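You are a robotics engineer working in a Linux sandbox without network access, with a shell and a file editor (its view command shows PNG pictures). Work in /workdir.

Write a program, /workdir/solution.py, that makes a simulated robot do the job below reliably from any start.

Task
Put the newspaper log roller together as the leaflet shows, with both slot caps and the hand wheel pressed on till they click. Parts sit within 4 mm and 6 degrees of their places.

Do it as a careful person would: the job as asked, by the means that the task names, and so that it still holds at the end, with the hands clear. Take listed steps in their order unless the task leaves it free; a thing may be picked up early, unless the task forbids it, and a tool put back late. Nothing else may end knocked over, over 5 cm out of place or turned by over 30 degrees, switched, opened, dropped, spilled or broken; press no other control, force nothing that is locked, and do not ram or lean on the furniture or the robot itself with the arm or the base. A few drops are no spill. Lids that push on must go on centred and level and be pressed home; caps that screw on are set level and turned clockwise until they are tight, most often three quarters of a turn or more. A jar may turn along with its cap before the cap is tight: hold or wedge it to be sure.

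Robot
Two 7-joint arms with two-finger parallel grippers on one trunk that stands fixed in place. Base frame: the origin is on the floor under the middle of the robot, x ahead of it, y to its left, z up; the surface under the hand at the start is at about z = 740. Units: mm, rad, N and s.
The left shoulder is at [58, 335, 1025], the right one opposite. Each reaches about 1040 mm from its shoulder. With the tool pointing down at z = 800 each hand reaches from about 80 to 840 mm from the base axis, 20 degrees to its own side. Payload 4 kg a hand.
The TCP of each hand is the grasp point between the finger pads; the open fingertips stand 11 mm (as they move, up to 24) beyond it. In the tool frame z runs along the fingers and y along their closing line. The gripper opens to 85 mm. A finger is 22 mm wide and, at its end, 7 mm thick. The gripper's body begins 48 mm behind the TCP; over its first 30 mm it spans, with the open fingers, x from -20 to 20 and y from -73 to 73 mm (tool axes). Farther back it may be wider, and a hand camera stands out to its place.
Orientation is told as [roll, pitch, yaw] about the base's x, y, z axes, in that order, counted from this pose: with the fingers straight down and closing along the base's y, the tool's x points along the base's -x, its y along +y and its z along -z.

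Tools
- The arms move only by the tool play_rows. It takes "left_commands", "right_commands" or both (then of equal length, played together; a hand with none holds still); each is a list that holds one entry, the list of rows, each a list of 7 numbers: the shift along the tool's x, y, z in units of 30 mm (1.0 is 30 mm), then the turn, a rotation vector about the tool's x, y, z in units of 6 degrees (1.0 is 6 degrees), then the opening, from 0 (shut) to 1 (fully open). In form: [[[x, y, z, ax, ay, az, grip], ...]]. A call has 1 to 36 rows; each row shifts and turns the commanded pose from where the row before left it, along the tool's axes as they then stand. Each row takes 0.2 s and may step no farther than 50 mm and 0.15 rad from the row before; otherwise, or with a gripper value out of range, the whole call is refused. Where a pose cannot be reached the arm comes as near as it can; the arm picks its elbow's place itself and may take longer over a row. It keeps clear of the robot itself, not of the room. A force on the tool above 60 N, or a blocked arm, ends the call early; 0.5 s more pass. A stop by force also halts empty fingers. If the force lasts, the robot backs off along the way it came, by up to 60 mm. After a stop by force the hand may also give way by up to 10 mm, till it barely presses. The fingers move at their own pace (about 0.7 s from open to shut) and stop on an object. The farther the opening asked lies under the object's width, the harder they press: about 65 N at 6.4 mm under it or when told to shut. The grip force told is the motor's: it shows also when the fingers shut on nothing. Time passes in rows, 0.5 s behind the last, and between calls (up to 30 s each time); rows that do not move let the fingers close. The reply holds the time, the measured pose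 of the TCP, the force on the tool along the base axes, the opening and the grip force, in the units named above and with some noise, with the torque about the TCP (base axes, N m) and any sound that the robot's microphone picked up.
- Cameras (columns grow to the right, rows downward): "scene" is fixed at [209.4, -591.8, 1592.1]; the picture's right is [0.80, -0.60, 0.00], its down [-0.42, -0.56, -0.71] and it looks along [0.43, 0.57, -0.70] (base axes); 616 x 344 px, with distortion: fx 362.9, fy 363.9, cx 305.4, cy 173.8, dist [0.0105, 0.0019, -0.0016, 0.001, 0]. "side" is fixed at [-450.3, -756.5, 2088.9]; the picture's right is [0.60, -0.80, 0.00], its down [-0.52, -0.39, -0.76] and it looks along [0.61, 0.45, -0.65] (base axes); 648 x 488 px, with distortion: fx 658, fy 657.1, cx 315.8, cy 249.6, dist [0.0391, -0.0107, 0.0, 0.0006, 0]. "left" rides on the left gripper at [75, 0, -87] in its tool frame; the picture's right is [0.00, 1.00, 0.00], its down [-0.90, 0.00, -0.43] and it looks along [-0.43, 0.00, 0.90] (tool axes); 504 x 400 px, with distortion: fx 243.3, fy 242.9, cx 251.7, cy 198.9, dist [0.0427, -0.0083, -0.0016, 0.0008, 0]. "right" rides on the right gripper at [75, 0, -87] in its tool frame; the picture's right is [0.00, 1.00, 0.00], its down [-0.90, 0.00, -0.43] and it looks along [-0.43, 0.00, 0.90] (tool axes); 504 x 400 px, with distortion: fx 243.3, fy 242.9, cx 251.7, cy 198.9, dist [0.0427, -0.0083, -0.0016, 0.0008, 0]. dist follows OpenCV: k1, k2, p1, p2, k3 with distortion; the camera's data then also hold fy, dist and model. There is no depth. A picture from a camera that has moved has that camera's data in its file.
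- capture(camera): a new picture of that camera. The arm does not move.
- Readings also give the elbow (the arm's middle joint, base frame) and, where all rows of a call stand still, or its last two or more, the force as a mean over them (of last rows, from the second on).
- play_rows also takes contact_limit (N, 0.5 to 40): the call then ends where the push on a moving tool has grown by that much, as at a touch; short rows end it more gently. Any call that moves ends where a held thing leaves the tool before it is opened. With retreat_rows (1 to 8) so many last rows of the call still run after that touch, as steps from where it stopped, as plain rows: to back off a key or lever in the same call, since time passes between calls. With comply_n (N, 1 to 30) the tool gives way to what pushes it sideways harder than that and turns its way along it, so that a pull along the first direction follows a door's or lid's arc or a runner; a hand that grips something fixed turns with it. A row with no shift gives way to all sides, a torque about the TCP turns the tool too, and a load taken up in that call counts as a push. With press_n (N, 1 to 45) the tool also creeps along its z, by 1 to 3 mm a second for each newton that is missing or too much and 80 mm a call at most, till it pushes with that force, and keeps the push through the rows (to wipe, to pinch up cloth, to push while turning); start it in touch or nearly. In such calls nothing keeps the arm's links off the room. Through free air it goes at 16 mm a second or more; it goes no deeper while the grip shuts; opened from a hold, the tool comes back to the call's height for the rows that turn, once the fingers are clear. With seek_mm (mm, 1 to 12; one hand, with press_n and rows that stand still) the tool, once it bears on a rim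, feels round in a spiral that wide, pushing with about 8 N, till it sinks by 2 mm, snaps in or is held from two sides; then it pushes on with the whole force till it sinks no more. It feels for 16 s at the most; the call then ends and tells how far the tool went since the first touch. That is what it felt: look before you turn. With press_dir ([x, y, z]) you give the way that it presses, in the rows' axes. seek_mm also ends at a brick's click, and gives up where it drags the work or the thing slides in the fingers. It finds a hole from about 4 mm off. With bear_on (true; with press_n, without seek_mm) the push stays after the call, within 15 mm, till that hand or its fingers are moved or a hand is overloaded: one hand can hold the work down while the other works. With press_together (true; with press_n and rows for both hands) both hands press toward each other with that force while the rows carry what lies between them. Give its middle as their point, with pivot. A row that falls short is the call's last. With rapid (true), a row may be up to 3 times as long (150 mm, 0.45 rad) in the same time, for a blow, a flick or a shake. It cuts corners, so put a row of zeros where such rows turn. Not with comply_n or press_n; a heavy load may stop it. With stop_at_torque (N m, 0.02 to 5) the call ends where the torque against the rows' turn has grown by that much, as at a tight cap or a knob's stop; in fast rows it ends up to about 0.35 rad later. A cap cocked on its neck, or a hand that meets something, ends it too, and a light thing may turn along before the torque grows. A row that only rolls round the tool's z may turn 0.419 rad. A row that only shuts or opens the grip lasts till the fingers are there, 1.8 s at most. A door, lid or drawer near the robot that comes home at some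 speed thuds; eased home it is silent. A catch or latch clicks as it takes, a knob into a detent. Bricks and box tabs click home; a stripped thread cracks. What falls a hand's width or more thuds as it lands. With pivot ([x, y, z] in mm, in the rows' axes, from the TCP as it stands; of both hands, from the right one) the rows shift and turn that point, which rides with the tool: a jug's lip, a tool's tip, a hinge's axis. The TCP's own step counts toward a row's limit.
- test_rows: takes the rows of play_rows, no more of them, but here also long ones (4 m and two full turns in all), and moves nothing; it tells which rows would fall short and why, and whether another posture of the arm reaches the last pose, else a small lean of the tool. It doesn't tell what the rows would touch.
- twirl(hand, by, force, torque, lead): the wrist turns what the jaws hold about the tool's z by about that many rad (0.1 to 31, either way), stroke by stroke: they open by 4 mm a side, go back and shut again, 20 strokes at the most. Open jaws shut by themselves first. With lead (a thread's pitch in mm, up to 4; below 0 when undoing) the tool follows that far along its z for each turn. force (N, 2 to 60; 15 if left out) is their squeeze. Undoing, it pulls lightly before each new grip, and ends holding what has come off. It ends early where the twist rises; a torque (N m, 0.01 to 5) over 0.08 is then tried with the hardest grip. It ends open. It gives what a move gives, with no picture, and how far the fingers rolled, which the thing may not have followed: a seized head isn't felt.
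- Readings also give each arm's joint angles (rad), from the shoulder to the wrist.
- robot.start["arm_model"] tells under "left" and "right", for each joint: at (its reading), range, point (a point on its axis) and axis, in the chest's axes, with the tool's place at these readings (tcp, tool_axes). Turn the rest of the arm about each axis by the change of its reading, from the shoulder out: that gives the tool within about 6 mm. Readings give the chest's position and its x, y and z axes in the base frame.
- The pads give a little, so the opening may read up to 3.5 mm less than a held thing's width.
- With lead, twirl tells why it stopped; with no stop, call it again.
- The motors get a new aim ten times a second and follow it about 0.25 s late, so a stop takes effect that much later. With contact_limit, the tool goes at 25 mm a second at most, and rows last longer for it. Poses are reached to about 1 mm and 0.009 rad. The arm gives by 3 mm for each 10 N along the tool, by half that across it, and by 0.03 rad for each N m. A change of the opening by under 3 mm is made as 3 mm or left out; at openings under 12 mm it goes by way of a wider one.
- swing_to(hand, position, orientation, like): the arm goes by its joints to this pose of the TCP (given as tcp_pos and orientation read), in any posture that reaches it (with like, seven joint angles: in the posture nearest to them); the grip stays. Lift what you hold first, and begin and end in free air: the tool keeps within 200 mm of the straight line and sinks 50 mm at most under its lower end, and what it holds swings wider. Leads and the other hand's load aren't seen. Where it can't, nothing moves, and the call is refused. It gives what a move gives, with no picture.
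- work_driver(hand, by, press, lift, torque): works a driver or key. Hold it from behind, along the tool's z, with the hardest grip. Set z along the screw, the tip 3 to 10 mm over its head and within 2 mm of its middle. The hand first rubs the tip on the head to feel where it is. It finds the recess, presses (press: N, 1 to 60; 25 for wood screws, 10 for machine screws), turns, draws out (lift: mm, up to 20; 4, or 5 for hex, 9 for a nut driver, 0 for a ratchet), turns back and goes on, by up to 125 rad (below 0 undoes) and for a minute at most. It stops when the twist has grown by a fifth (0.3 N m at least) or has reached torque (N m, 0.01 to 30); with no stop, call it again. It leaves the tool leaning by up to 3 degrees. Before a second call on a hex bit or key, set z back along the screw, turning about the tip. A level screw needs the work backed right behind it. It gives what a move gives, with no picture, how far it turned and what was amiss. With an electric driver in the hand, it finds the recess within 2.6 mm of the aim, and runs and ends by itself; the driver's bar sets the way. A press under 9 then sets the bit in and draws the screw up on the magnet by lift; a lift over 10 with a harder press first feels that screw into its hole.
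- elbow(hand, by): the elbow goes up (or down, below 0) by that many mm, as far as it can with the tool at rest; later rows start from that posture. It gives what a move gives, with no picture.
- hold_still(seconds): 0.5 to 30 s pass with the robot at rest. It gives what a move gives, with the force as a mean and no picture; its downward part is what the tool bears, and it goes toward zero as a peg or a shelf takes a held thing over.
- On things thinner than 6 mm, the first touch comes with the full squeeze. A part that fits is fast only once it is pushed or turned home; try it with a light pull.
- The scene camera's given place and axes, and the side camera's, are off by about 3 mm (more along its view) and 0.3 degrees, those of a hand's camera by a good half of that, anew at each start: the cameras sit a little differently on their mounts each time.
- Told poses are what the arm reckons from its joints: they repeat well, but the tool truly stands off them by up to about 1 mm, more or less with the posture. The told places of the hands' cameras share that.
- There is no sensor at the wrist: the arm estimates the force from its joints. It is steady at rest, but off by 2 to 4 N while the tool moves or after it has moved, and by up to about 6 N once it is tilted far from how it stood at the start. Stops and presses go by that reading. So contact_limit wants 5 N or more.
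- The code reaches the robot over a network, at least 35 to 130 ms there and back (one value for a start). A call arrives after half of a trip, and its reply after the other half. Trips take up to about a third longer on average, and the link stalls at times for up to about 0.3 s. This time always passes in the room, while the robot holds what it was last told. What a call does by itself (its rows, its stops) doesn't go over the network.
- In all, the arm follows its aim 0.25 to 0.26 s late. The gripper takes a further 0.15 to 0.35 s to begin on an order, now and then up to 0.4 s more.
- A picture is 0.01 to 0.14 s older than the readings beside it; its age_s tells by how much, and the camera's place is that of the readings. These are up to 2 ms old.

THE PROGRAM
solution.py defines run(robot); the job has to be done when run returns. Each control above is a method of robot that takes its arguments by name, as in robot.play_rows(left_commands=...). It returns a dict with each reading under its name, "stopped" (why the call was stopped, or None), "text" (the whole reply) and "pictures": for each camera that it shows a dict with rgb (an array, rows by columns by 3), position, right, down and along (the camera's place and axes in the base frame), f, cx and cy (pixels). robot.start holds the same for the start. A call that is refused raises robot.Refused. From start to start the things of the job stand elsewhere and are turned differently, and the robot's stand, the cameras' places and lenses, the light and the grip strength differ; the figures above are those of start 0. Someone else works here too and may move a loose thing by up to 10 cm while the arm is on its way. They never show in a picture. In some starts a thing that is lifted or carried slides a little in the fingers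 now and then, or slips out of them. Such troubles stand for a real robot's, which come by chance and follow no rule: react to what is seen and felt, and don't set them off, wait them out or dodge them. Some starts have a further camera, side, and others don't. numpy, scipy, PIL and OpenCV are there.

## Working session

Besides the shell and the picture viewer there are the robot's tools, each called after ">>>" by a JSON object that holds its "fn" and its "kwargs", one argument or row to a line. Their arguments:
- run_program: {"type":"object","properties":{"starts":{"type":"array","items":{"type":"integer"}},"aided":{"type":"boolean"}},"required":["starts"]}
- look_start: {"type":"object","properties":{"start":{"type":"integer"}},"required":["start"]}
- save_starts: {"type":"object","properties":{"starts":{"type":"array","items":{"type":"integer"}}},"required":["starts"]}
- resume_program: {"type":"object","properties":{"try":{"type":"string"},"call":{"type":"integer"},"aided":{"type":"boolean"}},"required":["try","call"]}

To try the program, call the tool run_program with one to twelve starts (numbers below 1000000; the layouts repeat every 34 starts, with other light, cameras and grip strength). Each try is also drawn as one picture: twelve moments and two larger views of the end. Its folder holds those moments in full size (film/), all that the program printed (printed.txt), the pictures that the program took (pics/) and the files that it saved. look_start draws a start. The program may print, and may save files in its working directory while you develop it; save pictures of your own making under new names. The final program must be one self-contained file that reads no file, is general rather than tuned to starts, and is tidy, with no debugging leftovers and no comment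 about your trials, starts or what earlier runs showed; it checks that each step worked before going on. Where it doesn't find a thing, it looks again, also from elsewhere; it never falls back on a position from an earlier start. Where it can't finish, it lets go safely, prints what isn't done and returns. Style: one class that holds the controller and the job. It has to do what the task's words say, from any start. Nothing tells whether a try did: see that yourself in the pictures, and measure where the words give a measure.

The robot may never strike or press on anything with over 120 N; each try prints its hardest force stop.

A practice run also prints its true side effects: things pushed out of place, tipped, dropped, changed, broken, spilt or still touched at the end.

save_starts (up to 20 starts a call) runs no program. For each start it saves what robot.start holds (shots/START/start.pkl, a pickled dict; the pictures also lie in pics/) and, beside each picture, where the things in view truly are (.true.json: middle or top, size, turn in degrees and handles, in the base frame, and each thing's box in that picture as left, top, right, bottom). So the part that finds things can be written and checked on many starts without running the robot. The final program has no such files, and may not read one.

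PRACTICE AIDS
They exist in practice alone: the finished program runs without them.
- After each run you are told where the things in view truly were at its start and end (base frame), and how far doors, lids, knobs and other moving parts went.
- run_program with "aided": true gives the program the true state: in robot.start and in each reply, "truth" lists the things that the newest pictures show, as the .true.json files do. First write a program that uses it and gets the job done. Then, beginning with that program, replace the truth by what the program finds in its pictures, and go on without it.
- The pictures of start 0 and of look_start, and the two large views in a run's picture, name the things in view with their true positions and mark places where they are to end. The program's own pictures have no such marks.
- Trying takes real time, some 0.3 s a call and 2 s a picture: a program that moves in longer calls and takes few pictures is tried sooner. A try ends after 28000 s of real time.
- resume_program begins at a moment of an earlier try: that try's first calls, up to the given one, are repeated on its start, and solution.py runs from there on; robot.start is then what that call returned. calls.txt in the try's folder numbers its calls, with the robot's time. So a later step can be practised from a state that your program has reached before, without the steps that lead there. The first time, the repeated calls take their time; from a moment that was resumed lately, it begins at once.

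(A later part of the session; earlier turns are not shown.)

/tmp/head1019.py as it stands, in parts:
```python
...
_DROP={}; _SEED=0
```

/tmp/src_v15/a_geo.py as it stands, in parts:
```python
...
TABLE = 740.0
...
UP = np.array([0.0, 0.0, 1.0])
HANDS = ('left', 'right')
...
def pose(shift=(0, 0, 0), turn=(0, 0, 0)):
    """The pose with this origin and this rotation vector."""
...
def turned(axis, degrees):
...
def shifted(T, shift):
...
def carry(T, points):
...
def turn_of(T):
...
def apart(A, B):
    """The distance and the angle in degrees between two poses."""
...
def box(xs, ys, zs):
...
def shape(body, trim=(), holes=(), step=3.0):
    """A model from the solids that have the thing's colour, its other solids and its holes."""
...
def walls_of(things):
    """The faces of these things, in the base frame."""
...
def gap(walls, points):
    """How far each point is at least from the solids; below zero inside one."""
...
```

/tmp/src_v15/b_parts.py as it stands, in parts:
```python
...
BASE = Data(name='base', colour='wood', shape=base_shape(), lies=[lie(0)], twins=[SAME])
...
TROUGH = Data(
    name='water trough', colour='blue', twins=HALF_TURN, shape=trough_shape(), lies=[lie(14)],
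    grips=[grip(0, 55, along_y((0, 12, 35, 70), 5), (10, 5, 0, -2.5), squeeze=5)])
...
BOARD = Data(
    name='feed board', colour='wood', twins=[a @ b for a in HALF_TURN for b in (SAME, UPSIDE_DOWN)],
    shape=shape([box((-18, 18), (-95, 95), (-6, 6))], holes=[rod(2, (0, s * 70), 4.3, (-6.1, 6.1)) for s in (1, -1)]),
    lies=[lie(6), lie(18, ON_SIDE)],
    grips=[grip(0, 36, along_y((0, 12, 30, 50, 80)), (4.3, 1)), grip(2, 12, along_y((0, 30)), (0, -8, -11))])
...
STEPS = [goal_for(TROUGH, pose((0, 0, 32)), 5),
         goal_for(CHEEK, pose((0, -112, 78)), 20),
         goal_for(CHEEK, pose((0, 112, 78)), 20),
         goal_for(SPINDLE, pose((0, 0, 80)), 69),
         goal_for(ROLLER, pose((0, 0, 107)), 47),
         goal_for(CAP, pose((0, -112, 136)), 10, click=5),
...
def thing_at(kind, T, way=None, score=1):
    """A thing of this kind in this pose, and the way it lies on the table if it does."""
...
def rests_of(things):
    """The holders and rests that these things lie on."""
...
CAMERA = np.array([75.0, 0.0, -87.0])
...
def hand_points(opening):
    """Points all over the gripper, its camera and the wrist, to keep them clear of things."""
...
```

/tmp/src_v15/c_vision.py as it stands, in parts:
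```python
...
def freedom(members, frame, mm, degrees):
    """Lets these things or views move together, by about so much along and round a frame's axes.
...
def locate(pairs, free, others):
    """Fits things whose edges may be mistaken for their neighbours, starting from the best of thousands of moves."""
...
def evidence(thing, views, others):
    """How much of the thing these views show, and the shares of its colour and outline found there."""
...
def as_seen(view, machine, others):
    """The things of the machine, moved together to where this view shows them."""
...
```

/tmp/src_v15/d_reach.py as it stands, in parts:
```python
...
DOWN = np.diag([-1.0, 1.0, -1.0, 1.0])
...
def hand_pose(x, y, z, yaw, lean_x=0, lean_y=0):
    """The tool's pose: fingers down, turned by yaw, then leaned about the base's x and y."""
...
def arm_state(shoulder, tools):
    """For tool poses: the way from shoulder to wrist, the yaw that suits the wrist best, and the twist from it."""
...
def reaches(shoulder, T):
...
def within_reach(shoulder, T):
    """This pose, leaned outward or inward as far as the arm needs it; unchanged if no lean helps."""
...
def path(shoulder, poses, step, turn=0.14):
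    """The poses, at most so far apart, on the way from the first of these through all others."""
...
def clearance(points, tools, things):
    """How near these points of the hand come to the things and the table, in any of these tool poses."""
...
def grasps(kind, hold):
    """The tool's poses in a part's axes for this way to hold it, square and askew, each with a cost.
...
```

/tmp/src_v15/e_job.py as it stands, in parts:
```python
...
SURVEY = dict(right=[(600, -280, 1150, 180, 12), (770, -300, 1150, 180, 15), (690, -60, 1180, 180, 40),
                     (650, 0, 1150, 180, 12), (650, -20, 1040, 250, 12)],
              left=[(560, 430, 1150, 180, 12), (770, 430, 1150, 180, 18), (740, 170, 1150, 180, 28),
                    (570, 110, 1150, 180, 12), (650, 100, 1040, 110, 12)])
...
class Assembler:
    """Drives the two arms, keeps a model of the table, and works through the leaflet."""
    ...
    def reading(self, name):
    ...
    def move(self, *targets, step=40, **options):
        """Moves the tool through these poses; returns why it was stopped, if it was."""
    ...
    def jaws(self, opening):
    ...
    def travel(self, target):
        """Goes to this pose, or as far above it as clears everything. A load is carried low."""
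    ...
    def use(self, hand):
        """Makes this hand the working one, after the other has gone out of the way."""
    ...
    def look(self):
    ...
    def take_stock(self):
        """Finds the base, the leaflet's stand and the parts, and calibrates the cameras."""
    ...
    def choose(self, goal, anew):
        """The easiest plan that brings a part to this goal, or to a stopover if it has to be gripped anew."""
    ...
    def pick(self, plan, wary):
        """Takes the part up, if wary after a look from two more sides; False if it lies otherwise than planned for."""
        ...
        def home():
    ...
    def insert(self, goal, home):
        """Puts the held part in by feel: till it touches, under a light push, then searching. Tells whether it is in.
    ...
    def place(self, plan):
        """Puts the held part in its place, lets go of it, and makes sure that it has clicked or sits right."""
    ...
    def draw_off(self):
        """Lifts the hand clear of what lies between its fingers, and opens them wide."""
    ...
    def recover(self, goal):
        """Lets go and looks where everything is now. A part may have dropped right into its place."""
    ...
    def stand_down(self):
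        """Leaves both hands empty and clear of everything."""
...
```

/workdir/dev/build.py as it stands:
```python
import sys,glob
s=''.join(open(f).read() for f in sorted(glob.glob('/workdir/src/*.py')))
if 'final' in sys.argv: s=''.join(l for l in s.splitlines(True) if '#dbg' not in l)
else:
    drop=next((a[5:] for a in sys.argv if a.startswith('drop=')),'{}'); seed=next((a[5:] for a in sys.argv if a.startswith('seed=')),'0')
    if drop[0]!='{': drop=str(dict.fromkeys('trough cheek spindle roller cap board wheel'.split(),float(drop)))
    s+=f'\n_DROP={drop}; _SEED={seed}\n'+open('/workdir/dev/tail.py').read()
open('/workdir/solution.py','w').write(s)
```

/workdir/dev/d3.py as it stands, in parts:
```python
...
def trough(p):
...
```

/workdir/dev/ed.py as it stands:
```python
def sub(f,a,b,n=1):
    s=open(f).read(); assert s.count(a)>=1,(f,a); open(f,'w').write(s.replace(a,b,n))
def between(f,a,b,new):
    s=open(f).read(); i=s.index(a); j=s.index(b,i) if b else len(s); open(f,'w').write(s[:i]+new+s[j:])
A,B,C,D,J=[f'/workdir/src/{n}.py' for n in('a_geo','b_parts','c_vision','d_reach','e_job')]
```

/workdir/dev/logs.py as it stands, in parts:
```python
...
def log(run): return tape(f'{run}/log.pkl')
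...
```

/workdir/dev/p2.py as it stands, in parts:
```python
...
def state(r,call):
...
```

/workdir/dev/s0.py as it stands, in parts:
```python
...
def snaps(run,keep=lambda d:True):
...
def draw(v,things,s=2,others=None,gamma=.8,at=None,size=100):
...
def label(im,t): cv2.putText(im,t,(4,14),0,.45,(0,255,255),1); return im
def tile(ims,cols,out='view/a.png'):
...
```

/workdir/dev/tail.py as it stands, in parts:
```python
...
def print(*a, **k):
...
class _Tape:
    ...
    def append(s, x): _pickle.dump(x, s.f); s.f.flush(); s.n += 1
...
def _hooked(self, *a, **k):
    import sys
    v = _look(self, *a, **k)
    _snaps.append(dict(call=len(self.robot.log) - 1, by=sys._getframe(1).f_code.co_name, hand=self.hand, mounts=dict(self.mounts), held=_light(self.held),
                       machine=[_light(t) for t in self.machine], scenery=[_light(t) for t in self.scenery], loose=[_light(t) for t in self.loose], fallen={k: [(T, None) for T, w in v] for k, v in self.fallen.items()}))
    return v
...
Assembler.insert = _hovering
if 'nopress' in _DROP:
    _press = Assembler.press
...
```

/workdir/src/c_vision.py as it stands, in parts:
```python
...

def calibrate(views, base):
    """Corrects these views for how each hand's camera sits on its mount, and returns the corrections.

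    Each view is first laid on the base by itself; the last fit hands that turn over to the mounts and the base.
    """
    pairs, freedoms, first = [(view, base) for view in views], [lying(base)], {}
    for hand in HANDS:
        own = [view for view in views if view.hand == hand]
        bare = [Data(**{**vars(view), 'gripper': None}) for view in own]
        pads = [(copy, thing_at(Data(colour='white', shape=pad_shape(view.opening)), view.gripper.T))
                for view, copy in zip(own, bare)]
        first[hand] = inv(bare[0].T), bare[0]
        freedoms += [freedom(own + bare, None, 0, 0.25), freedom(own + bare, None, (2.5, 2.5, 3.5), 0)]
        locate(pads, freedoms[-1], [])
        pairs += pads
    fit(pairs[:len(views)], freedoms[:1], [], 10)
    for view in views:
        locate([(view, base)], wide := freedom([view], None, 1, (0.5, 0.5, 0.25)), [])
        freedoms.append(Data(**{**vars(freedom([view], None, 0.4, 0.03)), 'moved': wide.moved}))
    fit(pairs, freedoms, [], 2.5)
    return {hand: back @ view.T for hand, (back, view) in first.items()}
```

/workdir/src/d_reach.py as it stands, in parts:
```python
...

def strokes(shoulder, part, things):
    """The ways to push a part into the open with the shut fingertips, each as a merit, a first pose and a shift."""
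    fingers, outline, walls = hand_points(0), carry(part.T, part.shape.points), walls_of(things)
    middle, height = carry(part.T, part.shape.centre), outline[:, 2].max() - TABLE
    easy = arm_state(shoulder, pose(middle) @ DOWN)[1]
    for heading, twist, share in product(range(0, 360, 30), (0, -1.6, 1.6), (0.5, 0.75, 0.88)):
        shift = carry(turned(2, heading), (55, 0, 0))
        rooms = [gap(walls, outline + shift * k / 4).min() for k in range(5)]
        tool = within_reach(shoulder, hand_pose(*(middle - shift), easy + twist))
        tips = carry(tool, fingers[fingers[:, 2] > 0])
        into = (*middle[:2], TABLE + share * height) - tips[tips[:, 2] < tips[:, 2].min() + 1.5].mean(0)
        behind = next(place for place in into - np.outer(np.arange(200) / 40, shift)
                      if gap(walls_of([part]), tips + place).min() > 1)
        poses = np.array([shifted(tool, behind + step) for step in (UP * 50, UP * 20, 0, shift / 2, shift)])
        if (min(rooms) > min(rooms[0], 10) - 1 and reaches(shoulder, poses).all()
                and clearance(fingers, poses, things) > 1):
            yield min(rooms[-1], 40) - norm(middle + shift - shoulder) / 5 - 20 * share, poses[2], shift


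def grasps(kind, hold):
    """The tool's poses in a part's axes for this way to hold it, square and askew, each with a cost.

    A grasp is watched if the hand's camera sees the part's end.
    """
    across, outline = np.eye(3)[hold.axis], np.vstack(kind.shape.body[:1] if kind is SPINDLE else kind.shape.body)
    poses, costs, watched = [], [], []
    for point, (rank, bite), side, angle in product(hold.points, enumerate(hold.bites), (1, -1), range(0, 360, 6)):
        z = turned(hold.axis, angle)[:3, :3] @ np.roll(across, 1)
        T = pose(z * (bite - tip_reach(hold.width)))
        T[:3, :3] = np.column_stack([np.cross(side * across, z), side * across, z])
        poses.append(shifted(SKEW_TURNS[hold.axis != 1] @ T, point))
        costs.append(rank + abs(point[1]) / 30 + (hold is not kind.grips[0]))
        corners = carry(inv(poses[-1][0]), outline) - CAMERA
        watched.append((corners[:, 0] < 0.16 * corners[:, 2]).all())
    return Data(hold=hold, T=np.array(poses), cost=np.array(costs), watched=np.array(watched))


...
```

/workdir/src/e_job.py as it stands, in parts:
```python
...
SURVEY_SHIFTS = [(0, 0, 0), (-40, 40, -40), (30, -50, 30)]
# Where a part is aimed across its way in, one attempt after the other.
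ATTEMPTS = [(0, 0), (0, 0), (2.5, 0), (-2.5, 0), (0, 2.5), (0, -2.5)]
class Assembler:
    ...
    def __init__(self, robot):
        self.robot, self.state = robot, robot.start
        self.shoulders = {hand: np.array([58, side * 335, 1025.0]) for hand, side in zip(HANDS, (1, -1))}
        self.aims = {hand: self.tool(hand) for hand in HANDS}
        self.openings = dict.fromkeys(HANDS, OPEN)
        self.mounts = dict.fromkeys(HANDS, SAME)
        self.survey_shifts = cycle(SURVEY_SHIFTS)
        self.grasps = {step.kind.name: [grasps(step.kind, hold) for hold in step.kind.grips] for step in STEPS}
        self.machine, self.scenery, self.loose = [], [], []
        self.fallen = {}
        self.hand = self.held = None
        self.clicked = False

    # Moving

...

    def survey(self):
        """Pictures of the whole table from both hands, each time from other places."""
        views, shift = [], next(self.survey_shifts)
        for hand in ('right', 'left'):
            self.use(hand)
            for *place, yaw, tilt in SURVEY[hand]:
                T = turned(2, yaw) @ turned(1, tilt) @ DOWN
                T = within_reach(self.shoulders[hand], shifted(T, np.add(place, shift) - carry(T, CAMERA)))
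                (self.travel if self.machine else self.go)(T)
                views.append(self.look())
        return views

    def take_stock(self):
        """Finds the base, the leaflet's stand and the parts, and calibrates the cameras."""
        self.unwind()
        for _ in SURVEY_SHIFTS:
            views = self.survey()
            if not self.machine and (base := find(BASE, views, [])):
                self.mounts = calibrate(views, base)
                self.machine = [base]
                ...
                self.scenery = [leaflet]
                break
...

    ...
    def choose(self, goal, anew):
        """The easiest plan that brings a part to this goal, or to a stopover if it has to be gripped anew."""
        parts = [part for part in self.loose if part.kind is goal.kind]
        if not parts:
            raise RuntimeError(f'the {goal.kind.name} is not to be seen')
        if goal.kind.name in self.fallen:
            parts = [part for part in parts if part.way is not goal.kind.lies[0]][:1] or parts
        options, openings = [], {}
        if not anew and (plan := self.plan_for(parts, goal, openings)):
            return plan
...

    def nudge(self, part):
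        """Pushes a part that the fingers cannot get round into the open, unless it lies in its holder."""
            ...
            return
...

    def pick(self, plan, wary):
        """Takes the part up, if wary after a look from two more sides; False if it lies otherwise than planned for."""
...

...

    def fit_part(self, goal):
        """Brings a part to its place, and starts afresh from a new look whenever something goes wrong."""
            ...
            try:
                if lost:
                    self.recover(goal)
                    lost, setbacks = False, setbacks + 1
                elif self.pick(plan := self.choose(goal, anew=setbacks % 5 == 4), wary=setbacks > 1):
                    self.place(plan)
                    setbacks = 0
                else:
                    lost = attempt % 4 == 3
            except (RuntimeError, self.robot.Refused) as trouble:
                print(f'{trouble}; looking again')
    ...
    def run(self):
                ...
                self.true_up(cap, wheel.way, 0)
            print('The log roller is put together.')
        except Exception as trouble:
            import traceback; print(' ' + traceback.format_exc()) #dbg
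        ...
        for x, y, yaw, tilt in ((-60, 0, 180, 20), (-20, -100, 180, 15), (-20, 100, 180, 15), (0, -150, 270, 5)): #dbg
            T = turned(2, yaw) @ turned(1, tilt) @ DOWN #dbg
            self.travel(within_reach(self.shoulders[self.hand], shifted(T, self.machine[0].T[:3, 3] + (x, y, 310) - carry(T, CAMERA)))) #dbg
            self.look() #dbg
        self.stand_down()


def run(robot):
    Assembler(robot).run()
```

>>> {"fn": "resume_program", "kwargs": {
  "try": "047_start1019",
  "call": 510,
  "aided": true
}}

```text
start 1019: the program ran to its end; ended at 1147 s after 20 calls; force stops 0; side effects: none; picture: runs/048_start1019/film.png
truly, at the start (base frame, mm): side cheek middle [727.0, 367.0, 808.0], turned -58.0 degrees; side cheek middle [755.0, 323.0, 808.0], turned -58.0 degrees; water trough middle [746.0, 13.0, 754.0], turned -85.0 degrees; feed board middle [510.0, 246.0, 746.0], turned -18.0 degrees; winding spindle middle [635.0, -215.0, 759.0], turned -96.0 degrees; pressure roller middle [617.0, -269.0, 764.0], turned -96.0 degrees; slot cap middle [443.0, -22.0, 748.0], turned 176.0 degrees; slot cap middle [482.0, 375.0, 748.0], turned 127.0 degrees; hand wheel middle [662.0, -397.0, 772.0], turned 1.0 degrees; shaft rest middle [620.0, -241.0, 752.0], turned -96.0 degrees; cheek holder middle [741.0, 345.0, 753.0], turned -58.0 degrees; wheel rest middle [662.0, -404.0, 749.0], turned -89.0 degrees
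truly, at the end (base frame, mm): side cheek middle [640.0, 112.0, 818.0], turned -90.0 degrees; side cheek middle [640.0, -112.0, 818.0], turned -90.0 degrees; water trough middle [643.0, 1.0, 775.0], turned -90.0 degrees; feed board middle [580.0, 0.0, 809.0], turned -90.0 degrees; winding spindle middle [640.0, -14.0, 820.0], turned -180.0 degrees; pressure roller middle [640.0, -1.0, 846.0], turned 0.0 degrees; slot cap middle [640.0, -112.0, 876.0], turned 90.0 degrees; slot cap middle [640.0, 112.0, 876.0], turned 90.0 degrees; hand wheel middle [641.0, -151.0, 820.0], turned 0.0 degrees; shaft rest middle [619.0, -241.0, 752.0], turned -96.0 degrees; wheel rest middle [662.0, -404.0, 749.0], turned -89.0 degrees; leaflet middle [945.0, -8.0, 873.0], turned -88.0 degrees
cpu 1.8 calls 21 pictures 10 MB 133
```

```bash
cd /workdir && export OMP_NUM_THREADS=1 OPENBLAS_NUM_THREADS=1; ls runs/048_start1019; cat > dev/tr1.py <<'E'
from s0 import *
S=list(snaps(sys.argv[1])); ims=[]
for s in S:
    v=s.view; m=as_seen(v,[t for t in s.machine if t.kind is not TROUGH],s.scenery+[s.machine[1]])
    want=m[0].T@STEPS[0].T; t=thing_at(TROUGH,want)
    e0=evidence(t,[v],m)
    locate([(v,t)],freedom([t],None,2.5,3),m)
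    e=evidence(t,[v],m)
    print(s.n,v.T[:3,3],(t.T-want)[:3,3],np.degrees(turn_of(inv(want)@t.T)),round(e0.score,2),round(e.score,2),round(e.seen,2))
    ims.append(label(draw(v,[thing_at(TROUGH,want)],s=2,others=m,at=want[:3,3],size=125),str(s.n)))
tile(ims,4)
E
python3 dev/tr1.py runs/048_start1019
```

```text
calls.txt
film
film.png
log.pkl
pics
printed.txt
snap.pkl
solution.py
trace.txt
0 [ 716.1   -0.4 1006.6] [0.5 0.8 3.2] [ 0.4 -0.8  0.2] 0.42 0.39 0.61
1 [ 752.6    1.7 1011.4] [-1.1  1.1  2.5] [-0.  -0.9 -1.3] 0.59 0.45 0.73
2 [ 664.2  -71.7 1010.5] [1.1 1.2 1.1] [2.1 0.  0. ] 0.46 0.65 0.27
3 [ 673.9 -108.4 1012.9] [0.8 2.3 0.9] [ 2.   1.3 -0.3] 0.6 0.63 0.39
4 [ 685.8   61.6 1009.3] [ 4.4 -1.1 -0.9] [ 0.9  2.  -0.2] 0.5 0.44 0.53
5 [ 709.3   94.8 1009.4] [ 0.9 -0.6  0.9] [-2.1 -1.1  0.5] 0.52 0.66 0.57
6 [ 580.7    1.  1050.9] [2.6 0.5 0.1] [ 0.3 -4.1 -0. ] 0.47 1.0 0.33
7 [ 621.5  -99.5 1050.5] [1.3 1.9 0.5] [-1.   0.5  0.1] 0.68 0.87 0.17
8 [ 622.8  101.2 1050.5] [ 1.6 -1.2 -1.6] [-0.  -0.7 -0.1] 0.67 0.92 0.13
9 [ 615.1 -125.9 1020.5] [ 0.  0. -0.] [ 0. -0. -0.] 0.0 0.0 0.0
```

View /workdir/view/a.png

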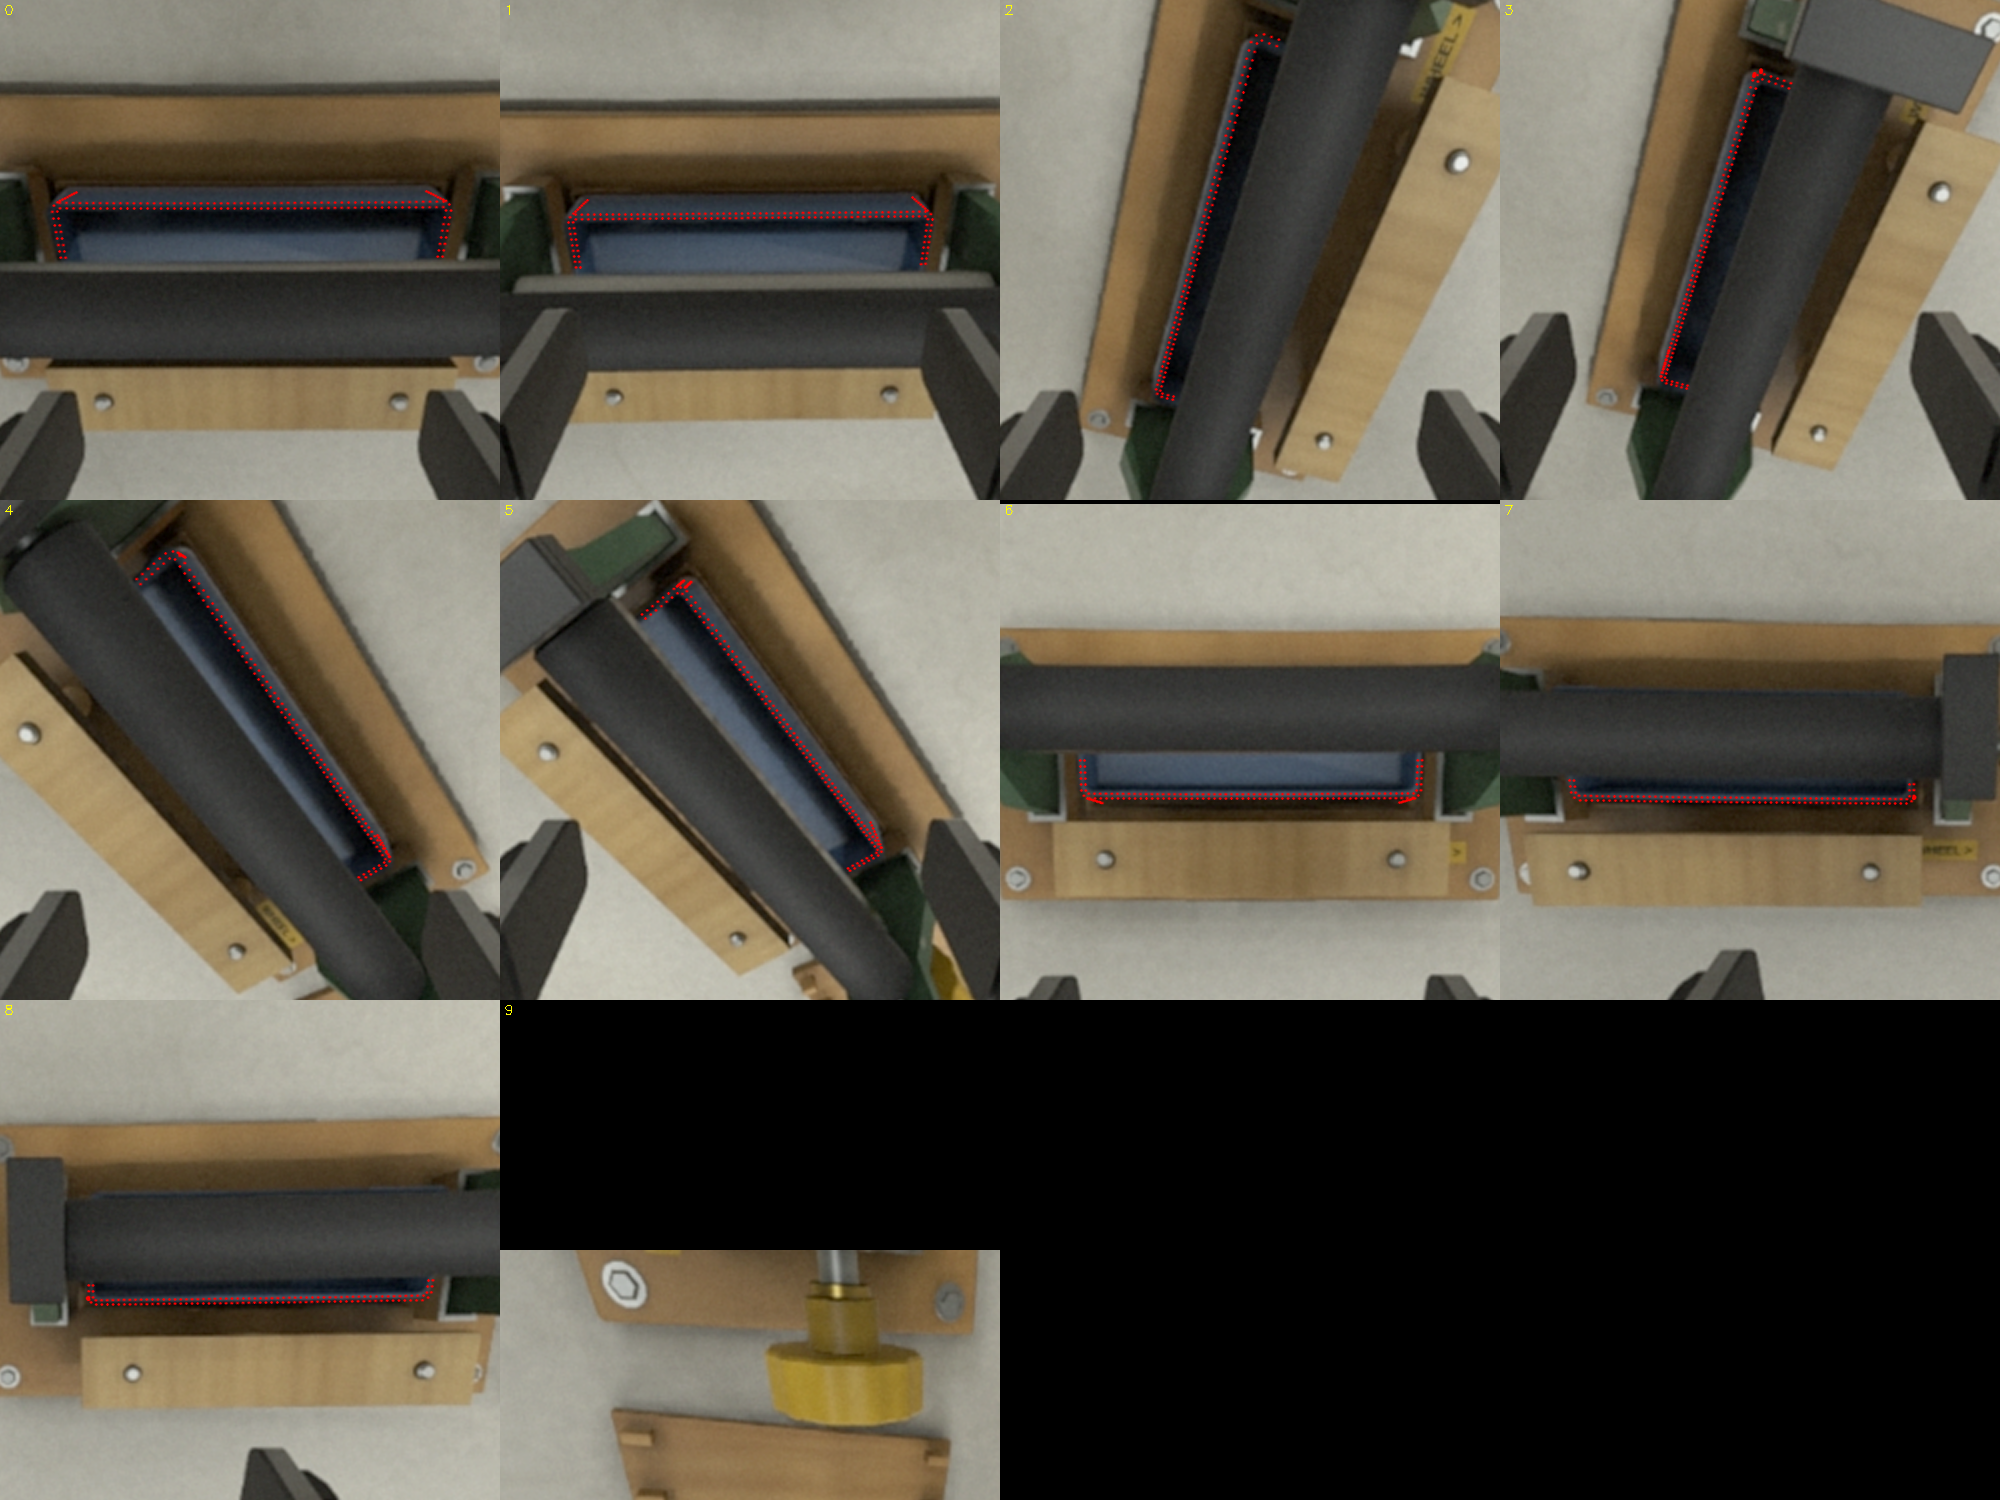

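```bash
cd /workdir && export OMP_NUM_THREADS=1 OPENBLAS_NUM_THREADS=1; cat > dev/tr2.py <<'E'
from s0 import *
from itertools import combinations
S=list(snaps(sys.argv[1])); s=S[0]; rest=[t for t in s.machine if t.kind is not TROUGH]; want=s.machine[1].T
V=[]
for s in S[:9]:
    v=s.view; b=as_seen(v,rest,s.scenery+[s.machine[1]])[0].T; print(s.n,(b-rest[0].T)[:3,3]); v.T=rest[0].T@inv(b)@v.T; V.append(v)
for idx in ((0,6),(1,6),(2,6),(0,2,6),(1,3,6),(0,7,8),(1,2,4,6),range(9)):
    vs=[V[i] for i in idx]; t=thing_at(TROUGH,want); n=thing_at(TROUGH,want)
    locate([(v,n) for v in vs],freedom([n],None,(.7,.7,.1),(.01,.01,.3)),rest)
    locate([(v,t) for v in vs],freedom([t],None,2.5,(1.5,4,1.5)),rest)
    print(tuple(idx),(t.T-want)[:3,3],np.degrees(turn_of(inv(want)@t.T)),round(evidence(t,vs,rest).score,2),'seated',(n.T-want)[:3,3],round(evidence(n,vs,rest).score,2))
E
python3 dev/tr2.py runs/048_start1019; python3 - <<'E'
import sys; sys.path.insert(0,'dev')
from logs import *
L=log('runs/048_start1019')
for n,k,r in L[:3]:
    print([t for t in r.get('truth') or [] if 'trough' in t['name']])
E
```

```text
0 [ 0.  -0.4 -0.9]
1 [ 0.2 -0.5 -0.8]
2 [ 0.2 -0.8 -0.3]
3 [ 0.1 -0.7 -0.7]
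4 [-0.1 -0.  -0.7]
5 [ 0.2  0.  -0.5]
6 [-0.2 -0.2 -0.4]
7 [-0.  -0.3 -0.9]
8 [ 0.1  0.  -0.4]
(0, 6) [2.4 0.8 2.5] [ 0.4 -5.8  0.2] 0.83 seated [1.1 0.3 0. ] 0.64
(1, 6) [ 2.2 -0.5  4.4] [-0.3 -5.5  0.2] 0.82 seated [1.1 0.4 0. ] 0.64
(2, 6) [2.5 0.9 1. ] [-0.6 -5.4  0.1] 0.79 seated [ 1.1  0.4 -0. ] 0.69
(0, 2, 6) [ 2.4 -0.7  4.4] [ 0.5 -5.6  0. ] 0.76 seated [1.1 0.4 0. ] 0.66
(1, 3, 6) [2.4 0.3 4.9] [-1.  -5.2 -0.1] 0.84 seated [1.1 0.3 0. ] 0.64
(0, 7, 8) [2.4 1.3 1.9] [-1.  -4.4 -0. ] 0.83 seated [ 1.4 -0.1  0. ] 0.73
(1, 2, 4, 6) [2.5 1.3 3.7] [ 0.8 -5.7  0.1] 0.83 seated [1.1 0.6 0. ] 0.68
(0, 1, 2, 3, 4, 5, 6, 7, 8) [2.9 1.3 4. ] [ 0.6 -7.  -0.1] 0.79 seated [1.2 0.6 0. ] 0.68
[{'name': 'water trough', 'centre': [643.0, 1.0, 775.0], 'size': [181.0, 55.0, 28.0], 'yaw': -90.0, 'tilt': 6, 'foot_top_z': [758.0, 792.0]}]
[{'name': 'water trough', 'centre': [643.0, 1.0, 775.0], 'size': [181.0, 55.0, 28.0], 'yaw': -90.0, 'tilt': 6, 'foot_top_z': [758.0, 792.0]}]
[{'name': 'water trough', 'centre': [643.0, 1.0, 775.0], 'size': [181.0, 55.0, 28.0], 'yaw': -90.0, 'tilt': 6, 'foot_top_z': [758.0, 792.0]}]
```

```bash
cd /workdir && export OMP_NUM_THREADS=1 OPENBLAS_NUM_THREADS=1; python3 - <<'E'
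import sys; sys.path.insert(0,'dev')
from ed import *
between(D,'def strokes(','def grasps(','''def before_push(shoulder, tool, part, spot, shift, things):
    """The pose in this attitude from which the shut fingertips push a part along a line through a spot; or None."""
    fingers, walls = hand_points(0), walls_of([part])
    tips = carry(tool, fingers[fingers[:, 2] > 0])
    into = spot - tips[tips[:, 2] < tips[:, 2].min() + 1.5].mean(0)
    behind = next(place for place in into - np.outer(np.arange(600) / 2, shift / norm(shift))
                  if gap(walls, tips + place).min() > 2)
    poses = np.array([shifted(tool, behind + step) for step in (UP * 50, UP * 20, 0, shift / 2, shift)])
    return poses[2] if reaches(shoulder, poses).all() and clearance(fingers, poses, things) > 1 else None


def strokes(shoulder, part, things):
    """The ways to push a part into the open, each as a merit, a first pose and a shift."""
    outline, walls = carry(part.T, part.shape.points), walls_of(things)
    middle, height = carry(part.T, part.shape.centre), outline[:, 2].max() - TABLE
    easy = arm_state(shoulder, pose(middle) @ DOWN)[1]
    for heading, twist, share in product(range(0, 360, 30), (0, -1.6, 1.6), (0.5, 0.75, 0.88)):
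        shift = carry(turned(2, heading), (55, 0, 0))
        rooms = [gap(walls, outline + shift * k / 4).min() for k in range(5)]
        tool = within_reach(shoulder, hand_pose(*(middle - shift), easy + twist))
        tool = before_push(shoulder, tool, part, (*middle[:2], TABLE + share * height), shift, things)
        if tool is not None and min(rooms) > min(rooms[0], 10) - 1:
            yield min(rooms[-1], 40) - norm(middle + shift - shoulder) / 5 - 20 * share, tool, shift


def strokes_home(shoulder, trough, home, things):
    """The ways to push the trough across into its rim, nearer to the end that is farther off; as in strokes()."""
    ends = box((0,), (-60, 60), (-14,))
    off = (carry(inv(home) @ trough.T, ends) - ends)[:, 0]
    shift = -home[:3, 0] * np.sign(off.sum()) * (np.abs(off).mean() + 2)
    spot = carry(trough.T, (np.sign(off.sum()) * 26, np.average(ends[:, 1], weights=np.abs(off)), 8))
    for aside, away in product(np.arange(-4, 5) / 10, (0.06, 0, -0.06, -0.3)):
        tool = before_push(shoulder, hand_pose(*spot, np.pi, aside, away), trough, spot, shift, things)
        if tool is not None:
            yield clearance(hand_points(0), [shifted(tool, shift)], things) - 5 * abs(aside), tool, shift


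''')
sub(C,'def calibrate(','''def trough_as_seen(views, machine, others):
    """The trough on this machine. Only views from both of its sides together show whether it is tilted."""
    base, trough, *rest = machine
    for view in views:
        view.T = base.T @ inv(as_seen(view, [base, *rest], others + [trough])[0].T) @ view.T
    seen, others = thing_at(TROUGH, trough.T), [base, *rest, *others]
    locate([(view, seen) for view in views], freedom([seen], None, 3, (1, 4, 1.5)), others)
    return seen


def calibrate(''')
between(J,'    def survey(self):','    def take_stock(','''    def look_from(self, place, yaw, tilt):
        """A view with the camera at this place, turned by yaw and tilted outward by so many degrees."""
        T = turned(2, yaw) @ turned(1, tilt) @ DOWN
        T = within_reach(self.shoulders[self.hand], shifted(T, place - carry(T, CAMERA)))
        (self.travel if self.machine else self.go)(T)
        return self.look()

    def survey(self):
        """Pictures of the whole table from both hands, each time from other places."""
        views, shift = [], next(self.survey_shifts)
        for hand in ('right', 'left'):
            self.use(hand)
            views += [self.look_from(np.add(place, shift), yaw, tilt) for *place, yaw, tilt in SURVEY[hand]]
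        return views

''')
between(J,'    def nudge(self, part):','    def pick(','''    def stroke(self, ways):
        """Pushes with the shut fingertips in the best of these ways for each hand; returns the shift, if any."""
        options = [(*way, hand) for hand in HANDS for way in ways(self.shoulders[hand])]
        if not options:
            return None
        _, tool, shift, hand = max(options, key=lambda option: option[0])
        print('   stroke', hand, tool[:3, 3].round(), tool[:3, 2].round(2), shift.round(1)) #dbg
        self.use(hand)
        self.travel(shifted(tool, UP * 50))
        self.jaws(0)
        self.move(shifted(tool, UP * 20), tool, step=5, contact_limit=8)
        print('   down', (self.tool() - tool)[:3, 3].round(1), self.reading('wrist_force'), bool(self.state['stopped'])) #dbg
        self.move(shifted(self.aims[hand], shift), step=5, contact_limit=15)
        print('   across', (self.tool() - tool)[:3, 3].round(1), self.reading('wrist_force'), bool(self.state['stopped'])) #dbg
        self.move(shifted(self.aims[hand], -3 * shift / norm(shift)))
        self.draw_off()
        return shift

    def nudge(self, part):
        """Pushes a part that the fingers cannot get round into the open, unless it lies in its holder."""
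        if not rests_of([part]):
            shift = self.stroke(lambda shoulder: strokes(shoulder, part, self.things(but=part)))
            if shift is not None:
                self.fallen[part.kind.name] = [(shifted(part.T, shift), part.way)]

    def reseat_trough(self):
        """Makes sure that the trough is still in its rim, and pushes it back if a fallen part has knocked it out."""
        base, trough, *_ = self.machine
        things = [thing for thing in self.things() if thing is not trough]
        for pushes_left in reversed(range(5)):
            views = [self.look_from(carry(base.T, place), 180, tilt) for *place, tilt in TROUGH_VIEWS]
            seen = trough_as_seen(views, self.machine, self.scenery + self.loose)
            print('   trough', (seen.T - trough.T)[:3, 3].round(1), np.degrees(turn_of(inv(trough.T) @ seen.T)).round(1), round(evidence(seen, views, things).score, 2)) #dbg
            self.trough_seated = np.less(apart(seen.T, trough.T), (3.5, 3)).all()
            if self.trough_seated or not pushes_left:
                return
            self.stroke(lambda shoulder: strokes_home(shoulder, seen, trough.T, things))

''')
sub(J,'''        options, openings = [], {}
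        if not anew and''','''        if goal.kind is BOARD and gap(walls_of(self.machine[1:2]), carry(parts[0].T, BOARD.shape.points)).min() < 10:
            anew = True
        options, openings = [], {}
        if not anew and''')
sub(J,'''        """The easiest plan that brings a part to this goal, or to a stopover if it has to be gripped anew."""
''','''        """The easiest plan that brings a part to this goal, or to a stopover if it has to be gripped anew.

        A board that lies on the trough makes a stopover too: once it is fitted, the trough cannot be reseated.
        """
''')
between(J,'''                if lost:
                    self.recover(goal)''','''            except (RuntimeError, self.robot.Refused) as trouble:''','''                if lost:
                    self.recover(goal)
                    lost, setbacks = False, setbacks + 1
                elif self.bring(self.choose(goal, anew=setbacks % 5 == 4), wary=setbacks > 1):
                    setbacks = 0
                else:
                    lost = attempt % 4 == 3
''')
sub(J,'    def fit_part(self, goal):','''    def bring(self, plan, wary):
        """Carries a plan out; False if the part lies otherwise than planned for."""
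        if plan.goal.kind is BOARD and not plan.goal.lie:
            self.reseat_trough()
        if taken := self.pick(plan, wary):
            self.place(plan)
        return taken

    def fit_part(self, goal):''')
sub(J,"        self.clicked = False\n\n","        self.clicked, self.trough_seated = False, True\n\n")
sub(J,"            print('The log roller is put together.')\n","""            print('The log roller is put together.' if self.trough_seated else 'Not done: reseating the water trough.')
""")
sub(J,"# Where a part is aimed","""# Where the camera looks at the trough from, in the machine's axes, and its outward tilt in degrees.
TROUGH_VIEWS = [(-60, 0, 310, 20), (75, 0, 270, 0)]
# Where a part is aimed""")
s=open('dev/tail.py').read()
if 'askew' not in s:
    s=s.replace("if 'nopress' in _DROP:","""if 'askew' in _DROP:
    # practice only: leaves the trough on its rim
    _ins2, _acc = Assembler.insert, Assembler.accept
    def _askew(self, goal, home):
        if goal.kind is not TROUGH or goal.lie: return _ins2(self, goal, home)
        rng = np.random.default_rng(int(abs(self.robot.start['left_tcp_pos'][0] * 1000)) + _SEED)
        if rng.random() > _DROP['askew']: return _ins2(self, goal, home)
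        off = pose((rng.choice([-1, 1]) * rng.uniform(3.5, 7), rng.normal(0, 1), 0)) @ turned(2, rng.normal(0, 1.5)); print('\\n   ASKEW', off[:3, 3].round(1), np.degrees(turn_of(off)).round(1))
        T = goal.T @ off @ inv(goal.T) @ home
        self.move(shifted(T, UP * 12), shifted(T, UP * 5.5), step=3); self._askew = 1; return True
    def _accept(self, part, goal, yaw):
        if goal.kind is TROUGH and getattr(self, '_askew', 0):
            self.machine, self.loose = self.machine + [thing_at(goal.kind, goal.T)], [t for t in self.loose if t is not part]; return True
        return _acc(self, part, goal, yaw)
    Assembler.insert, Assembler.accept = _askew, _accept
if 'nopress' in _DROP:""")
    open('dev/tail.py','w').write(s)
E
cat > dev/tr3.py <<'E'
from s0 import *
sh={h:np.array([58,s*335,1025.]) for h,s in zip(HANDS,(1,-1))}
for bx,by in product((640,690),(-100,0,100)):
    B=pose((bx,by,740)); M=[thing_at(BASE,B)]+[thing_at(s.kind,B@s.T) for s in STEPS[:7]]; row=[]
    for dx,yaw in ((3.5,0),(7,0),(4,2),(4,-2),(-3.5,0),(-7,0),(-4,2)):
        t=thing_at(TROUGH,M[1].T@pose((dx,0,2.5))@turned(2,yaw)@turned(1,-5.5*np.sign(dx))); t0=time.time()
        o=[w for h in HANDS for w in strokes_home(sh[h],t,M[1].T,[m for m in M if m is not M[1]])]
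        b=max(o,key=lambda w:w[0]) if o else None
        row.append(f'{len(o)}:{b[0]:.1f} {b[1][:2,2].round(2).tolist()}' if b else 'NONE')
    print(bx,by,*row,f'{time.time()-t0:.1f}s',sep=' | ')
E
python3 dev/tr3.py; grep -n "'survey'" dev/*.py | head
```

```text
640 | -100 | 12:9.4 [-0.06, 0.0] | 11:9.4 [-0.06, 0.0] | 13:10.2 [-0.06, 0.0] | 12:10.2 [-0.06, 0.0] | 40:21.2 [0.3, 0.0] | 41:21.2 [0.3, 0.0] | 41:19.8 [0.29, 0.29] | 0.4s
640 | 0 | 12:5.7 [0.0, 0.0] | 10:5.4 [-0.06, -0.2] | 14:8.9 [-0.06, 0.1] | 14:8.9 [-0.06, -0.1] | 44:21.2 [0.3, 0.0] | 44:21.2 [0.3, 0.0] | 44:19.8 [0.29, 0.29] | 0.5s
640 | 100 | 12:9.4 [-0.06, 0.0] | 11:9.4 [-0.06, 0.0] | 12:10.2 [-0.06, 0.0] | 13:10.2 [-0.06, 0.0] | 40:21.2 [0.3, 0.0] | 41:21.2 [0.3, 0.0] | 38:19.8 [0.29, 0.29] | 0.4s
690 | -100 | 4:3.6 [0.0, 0.1] | 4:3.6 [0.0, 0.1] | 7:6.5 [0.0, 0.0] | 3:2.8 [0.06, 0.0] | 33:21.2 [0.3, 0.0] | 34:21.2 [0.3, 0.0] | 35:19.8 [0.29, 0.29] | 0.4s
690 | 0 | NONE | NONE | NONE | NONE | 44:21.2 [0.3, 0.0] | 44:21.2 [0.3, 0.0] | 42:19.8 [0.29, 0.29] | 0.4s
690 | 100 | 4:3.6 [0.0, -0.1] | 4:3.6 [0.0, -0.1] | 3:2.8 [0.06, 0.0] | 7:6.5 [0.0, 0.0] | 33:21.2 [0.3, 0.0] | 34:21.2 [0.3, 0.0] | 33:19.8 [0.29, 0.29] | 0.4s
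dev/f2.py:4:    D=tape(r+'/snap.pkl'); idx=[n for n,d in enumerate(D) if d['by']=='survey']
dev/mkexp.py:11:d=next(x for x in S if x['call']>call and x['by']=='survey'); h=[x for x in S if x['call']<=call+1][-1]['hand']
dev/mkf.py:8:    idx=[n for n,d in enumerate(D) if d['by']=='survey']; done=set()
dev/p2.py:4:    s=next(snaps(r,lambda d:d['call']>call and d['by']=='survey')); A=Assembler(Data(start=log(r)[0][2])); A.machine,A.scenery,A.loose,A.fallen=s.machine,s.scenery,s.loose,s.fallen
dev/s5.py:6:      for label_,own in (('close',[s for s in S if s.hand==h and s.by=='pick']),('survey',[s for s in S[:10] if s.hand==h])):
dev/s5.py:10:                if label_=='survey' or norm(t.T[:3,3]-s.tool[:3,3])<130: t=parts.setdefault(tuple(t.T[:3,3]),t); pairs.append((s.view,t))
dev/s5.py:11:            if label_=='survey': pairs.append((s.view,B))
```

```bash
cd /workdir && export OMP_NUM_THREADS=1 OPENBLAS_NUM_THREADS=1; cat > dev/tr4.py <<'E'
from s0 import *
sh=np.array([58,335,1025.])
B=pose((690,0,740)); M=[thing_at(BASE,B)]+[thing_at(s.kind,B@s.T) for s in STEPS[:7]]; things=[m for m in M if m is not M[1]]
t=thing_at(TROUGH,M[1].T@pose((5,0,2.5))@turned(1,-5.5)); f=hand_points(0); shift=np.array([-7.,0,0])
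for y,h in product((0,20,35),(8,10.5)):
  print('y',y,'h',h)
  for away in (0,-.06,-.12):
    row=[]
    for aside in (0,-.1,-.2,-.3,-.4,-.5):
        spot=carry(t.T,(26,y,h)); tool=hand_pose(*spot,np.pi,aside,away); tips=carry(tool,f[f[:,2]>0]); into=spot-tips[tips[:,2]<tips[:,2].min()+1.5].mean(0)
        b=next(p for p in into-np.outer(np.arange(600)/2,shift/7) if gap(walls_of([t]),tips+p).min()>2)
        P=np.array([shifted(tool,b+s) for s in (UP*50,UP*20,0,shift)])
        row.append(f'{norm(arm_state(sh,P)[0],axis=1).max():.0f}/{clearance(f,P,things):5.1f}')
    print('  ',away,*row)
E
python3 dev/tr4.py
```

```text
y 0 h 8
   0 769/  7.0 754/  5.1 742/  2.7 730/  0.0 719/ -4.4 708/ -9.5
   -0.06 751/  2.8 737/  1.3 725/ -0.7 712/ -4.1 700/ -7.9 690/-13.1
   -0.12 734/ -0.6 719/ -2.0 706/ -4.4 694/ -6.8 682/-11.2 672/-13.7
y 0 h 10.5
   0 769/  7.0 755/  6.8 742/  4.5 730/  1.9 719/ -2.4 708/ -7.1
   -0.06 751/  3.2 737/  3.1 725/  1.1 712/ -1.9 700/ -5.9 690/-11.0
   -0.12 734/ -0.1 720/ -0.4 706/ -2.3 694/ -4.8 682/ -9.0 672/-13.4
y 20 h 8
   0 760/  7.0 747/  5.1 735/  2.7 724/  0.0 713/ -4.4 703/ -9.5
   -0.06 742/  2.8 729/  1.3 717/ -0.7 705/ -4.1 694/ -7.9 685/-13.1
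   -0.12 725/ -0.6 711/ -2.0 699/ -4.4 687/ -6.8 676/-11.2 666/-13.7
y 20 h 10.5
   0 760/  7.0 747/  6.8 735/  3.8 724/  1.2 713/ -2.4 704/ -7.1
   -0.06 742/  3.2 729/  3.1 717/  1.1 706/ -2.5 694/ -5.9 685/-11.0
   -0.12 725/ -0.1 711/ -0.4 699/ -2.3 687/ -4.8 676/ -9.0 667/-13.4
y 35 h 8
   0 754/  7.0 741/  1.4 730/  1.4 719/  0.0 709/ -4.4 700/ -8.3
   -0.06 736/  2.8 723/ -0.5 712/ -4.3 701/ -4.4 690/ -7.9 682/ -9.5
   -0.12 718/ -0.6 705/ -2.0 693/ -5.9 682/ -6.8 672/-11.2 663/-13.7
y 35 h 10.5
   0 754/  7.0 741/  1.2 730/  1.2 720/  1.2 709/ -2.4 700/ -6.9
   -0.06 736/  3.2 724/  0.0 712/ -4.5 701/ -3.3 691/ -5.9 682/ -9.1
   -0.12 718/ -0.1 706/ -0.6 694/ -7.4 683/ -4.8 672/ -9.0 663/-13.4
```

```bash
cd /workdir && export OMP_NUM_THREADS=1 OPENBLAS_NUM_THREADS=1; python3 - <<'E'
import sys; sys.path.insert(0,'dev')
from ed import *
sub(D,"weights=np.abs(off)), 8))","weights=np.abs(off)), 10.5))")
sub(D,"product(np.arange(-4, 5) / 10, (0.06, 0, -0.06, -0.3))","product(np.arange(-6, 7) / 20, (0.06, 0, -0.03, -0.06, -0.3))")
sub(D,"if reaches(shoulder, poses).all() and clearance(fingers, poses, things) > 1 else","if reaches(shoulder, poses[1:]).all() and clearance(fingers, poses, things) > 1 else")
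sub('dev/tail.py',"by=sys._getframe(1).f_code.co_name,","by=sys._getframe(1 + (sys._getframe(1).f_code.co_name == 'look_from')).f_code.co_name,")
between(J,"            T = turned(2, yaw) @ turned(1, tilt) @ DOWN #dbg","        self.stand_down()\n\n\ndef run","            self.look_from(self.machine[0].T[:3, 3] + (x, y, 310), yaw, tilt) #dbg\n")
E
sed -i 's/(-100,0,100)/(-50,0,100)/' dev/tr3.py; python3 dev/tr3.py; python3 dev/build.py drop="{'askew':1}" seed=1; python3 -c "import solution"; grep -h "at the end" -o runs/046*/printed.txt | head -1
```

```text
640 | -50 | 48:9.5 [-0.06, 0.0] | 46:9.5 [-0.06, 0.0] | 46:10.3 [-0.06, 0.0] | 49:10.3 [-0.06, 0.0] | 117:17.2 [0.3, 0.0] | 117:17.2 [0.3, 0.0] | 114:16.9 [0.3, 0.1] | 0.8s
640 | 0 | 52:8.8 [-0.06, -0.1] | 48:8.8 [-0.06, -0.1] | 49:10.2 [-0.06, 0.05] | 49:10.2 [-0.06, -0.05] | 118:17.2 [0.3, 0.0] | 118:17.2 [0.3, 0.0] | 114:16.9 [0.3, 0.1] | 0.9s
640 | 100 | 42:9.5 [-0.06, 0.0] | 41:9.5 [-0.06, 0.0] | 43:10.3 [-0.06, 0.0] | 41:10.3 [-0.06, 0.0] | 104:17.2 [0.3, 0.0] | 104:17.2 [0.3, 0.0] | 97:16.9 [0.3, 0.1] | 0.8s
690 | -50 | 11:4.1 [0.0, 0.15] | 9:3.1 [0.03, 0.1] | 14:6.2 [0.0, 0.1] | 7:3.1 [0.03, 0.15] | 102:17.2 [0.3, 0.0] | 102:17.2 [0.3, 0.0] | 102:16.9 [0.3, 0.1] | 0.8s
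690 | 0 | 4:0.5 [0.06, -0.15] | NONE | 3:2.6 [0.06, 0.1] | 3:2.6 [0.06, -0.1] | 110:17.2 [0.3, 0.0] | 110:17.2 [0.3, 0.0] | 107:16.9 [0.3, 0.1] | 0.8s
690 | 100 | 24:7.3 [-0.06, -0.2] | 21:5.8 [-0.06, -0.25] | 17:5.7 [0.0, -0.1] | 25:7.0 [0.0, 0.0] | 87:17.2 [0.3, 0.0] | 87:17.2 [0.3, 0.0] | 79:16.9 [0.3, 0.1] | 0.6s
```

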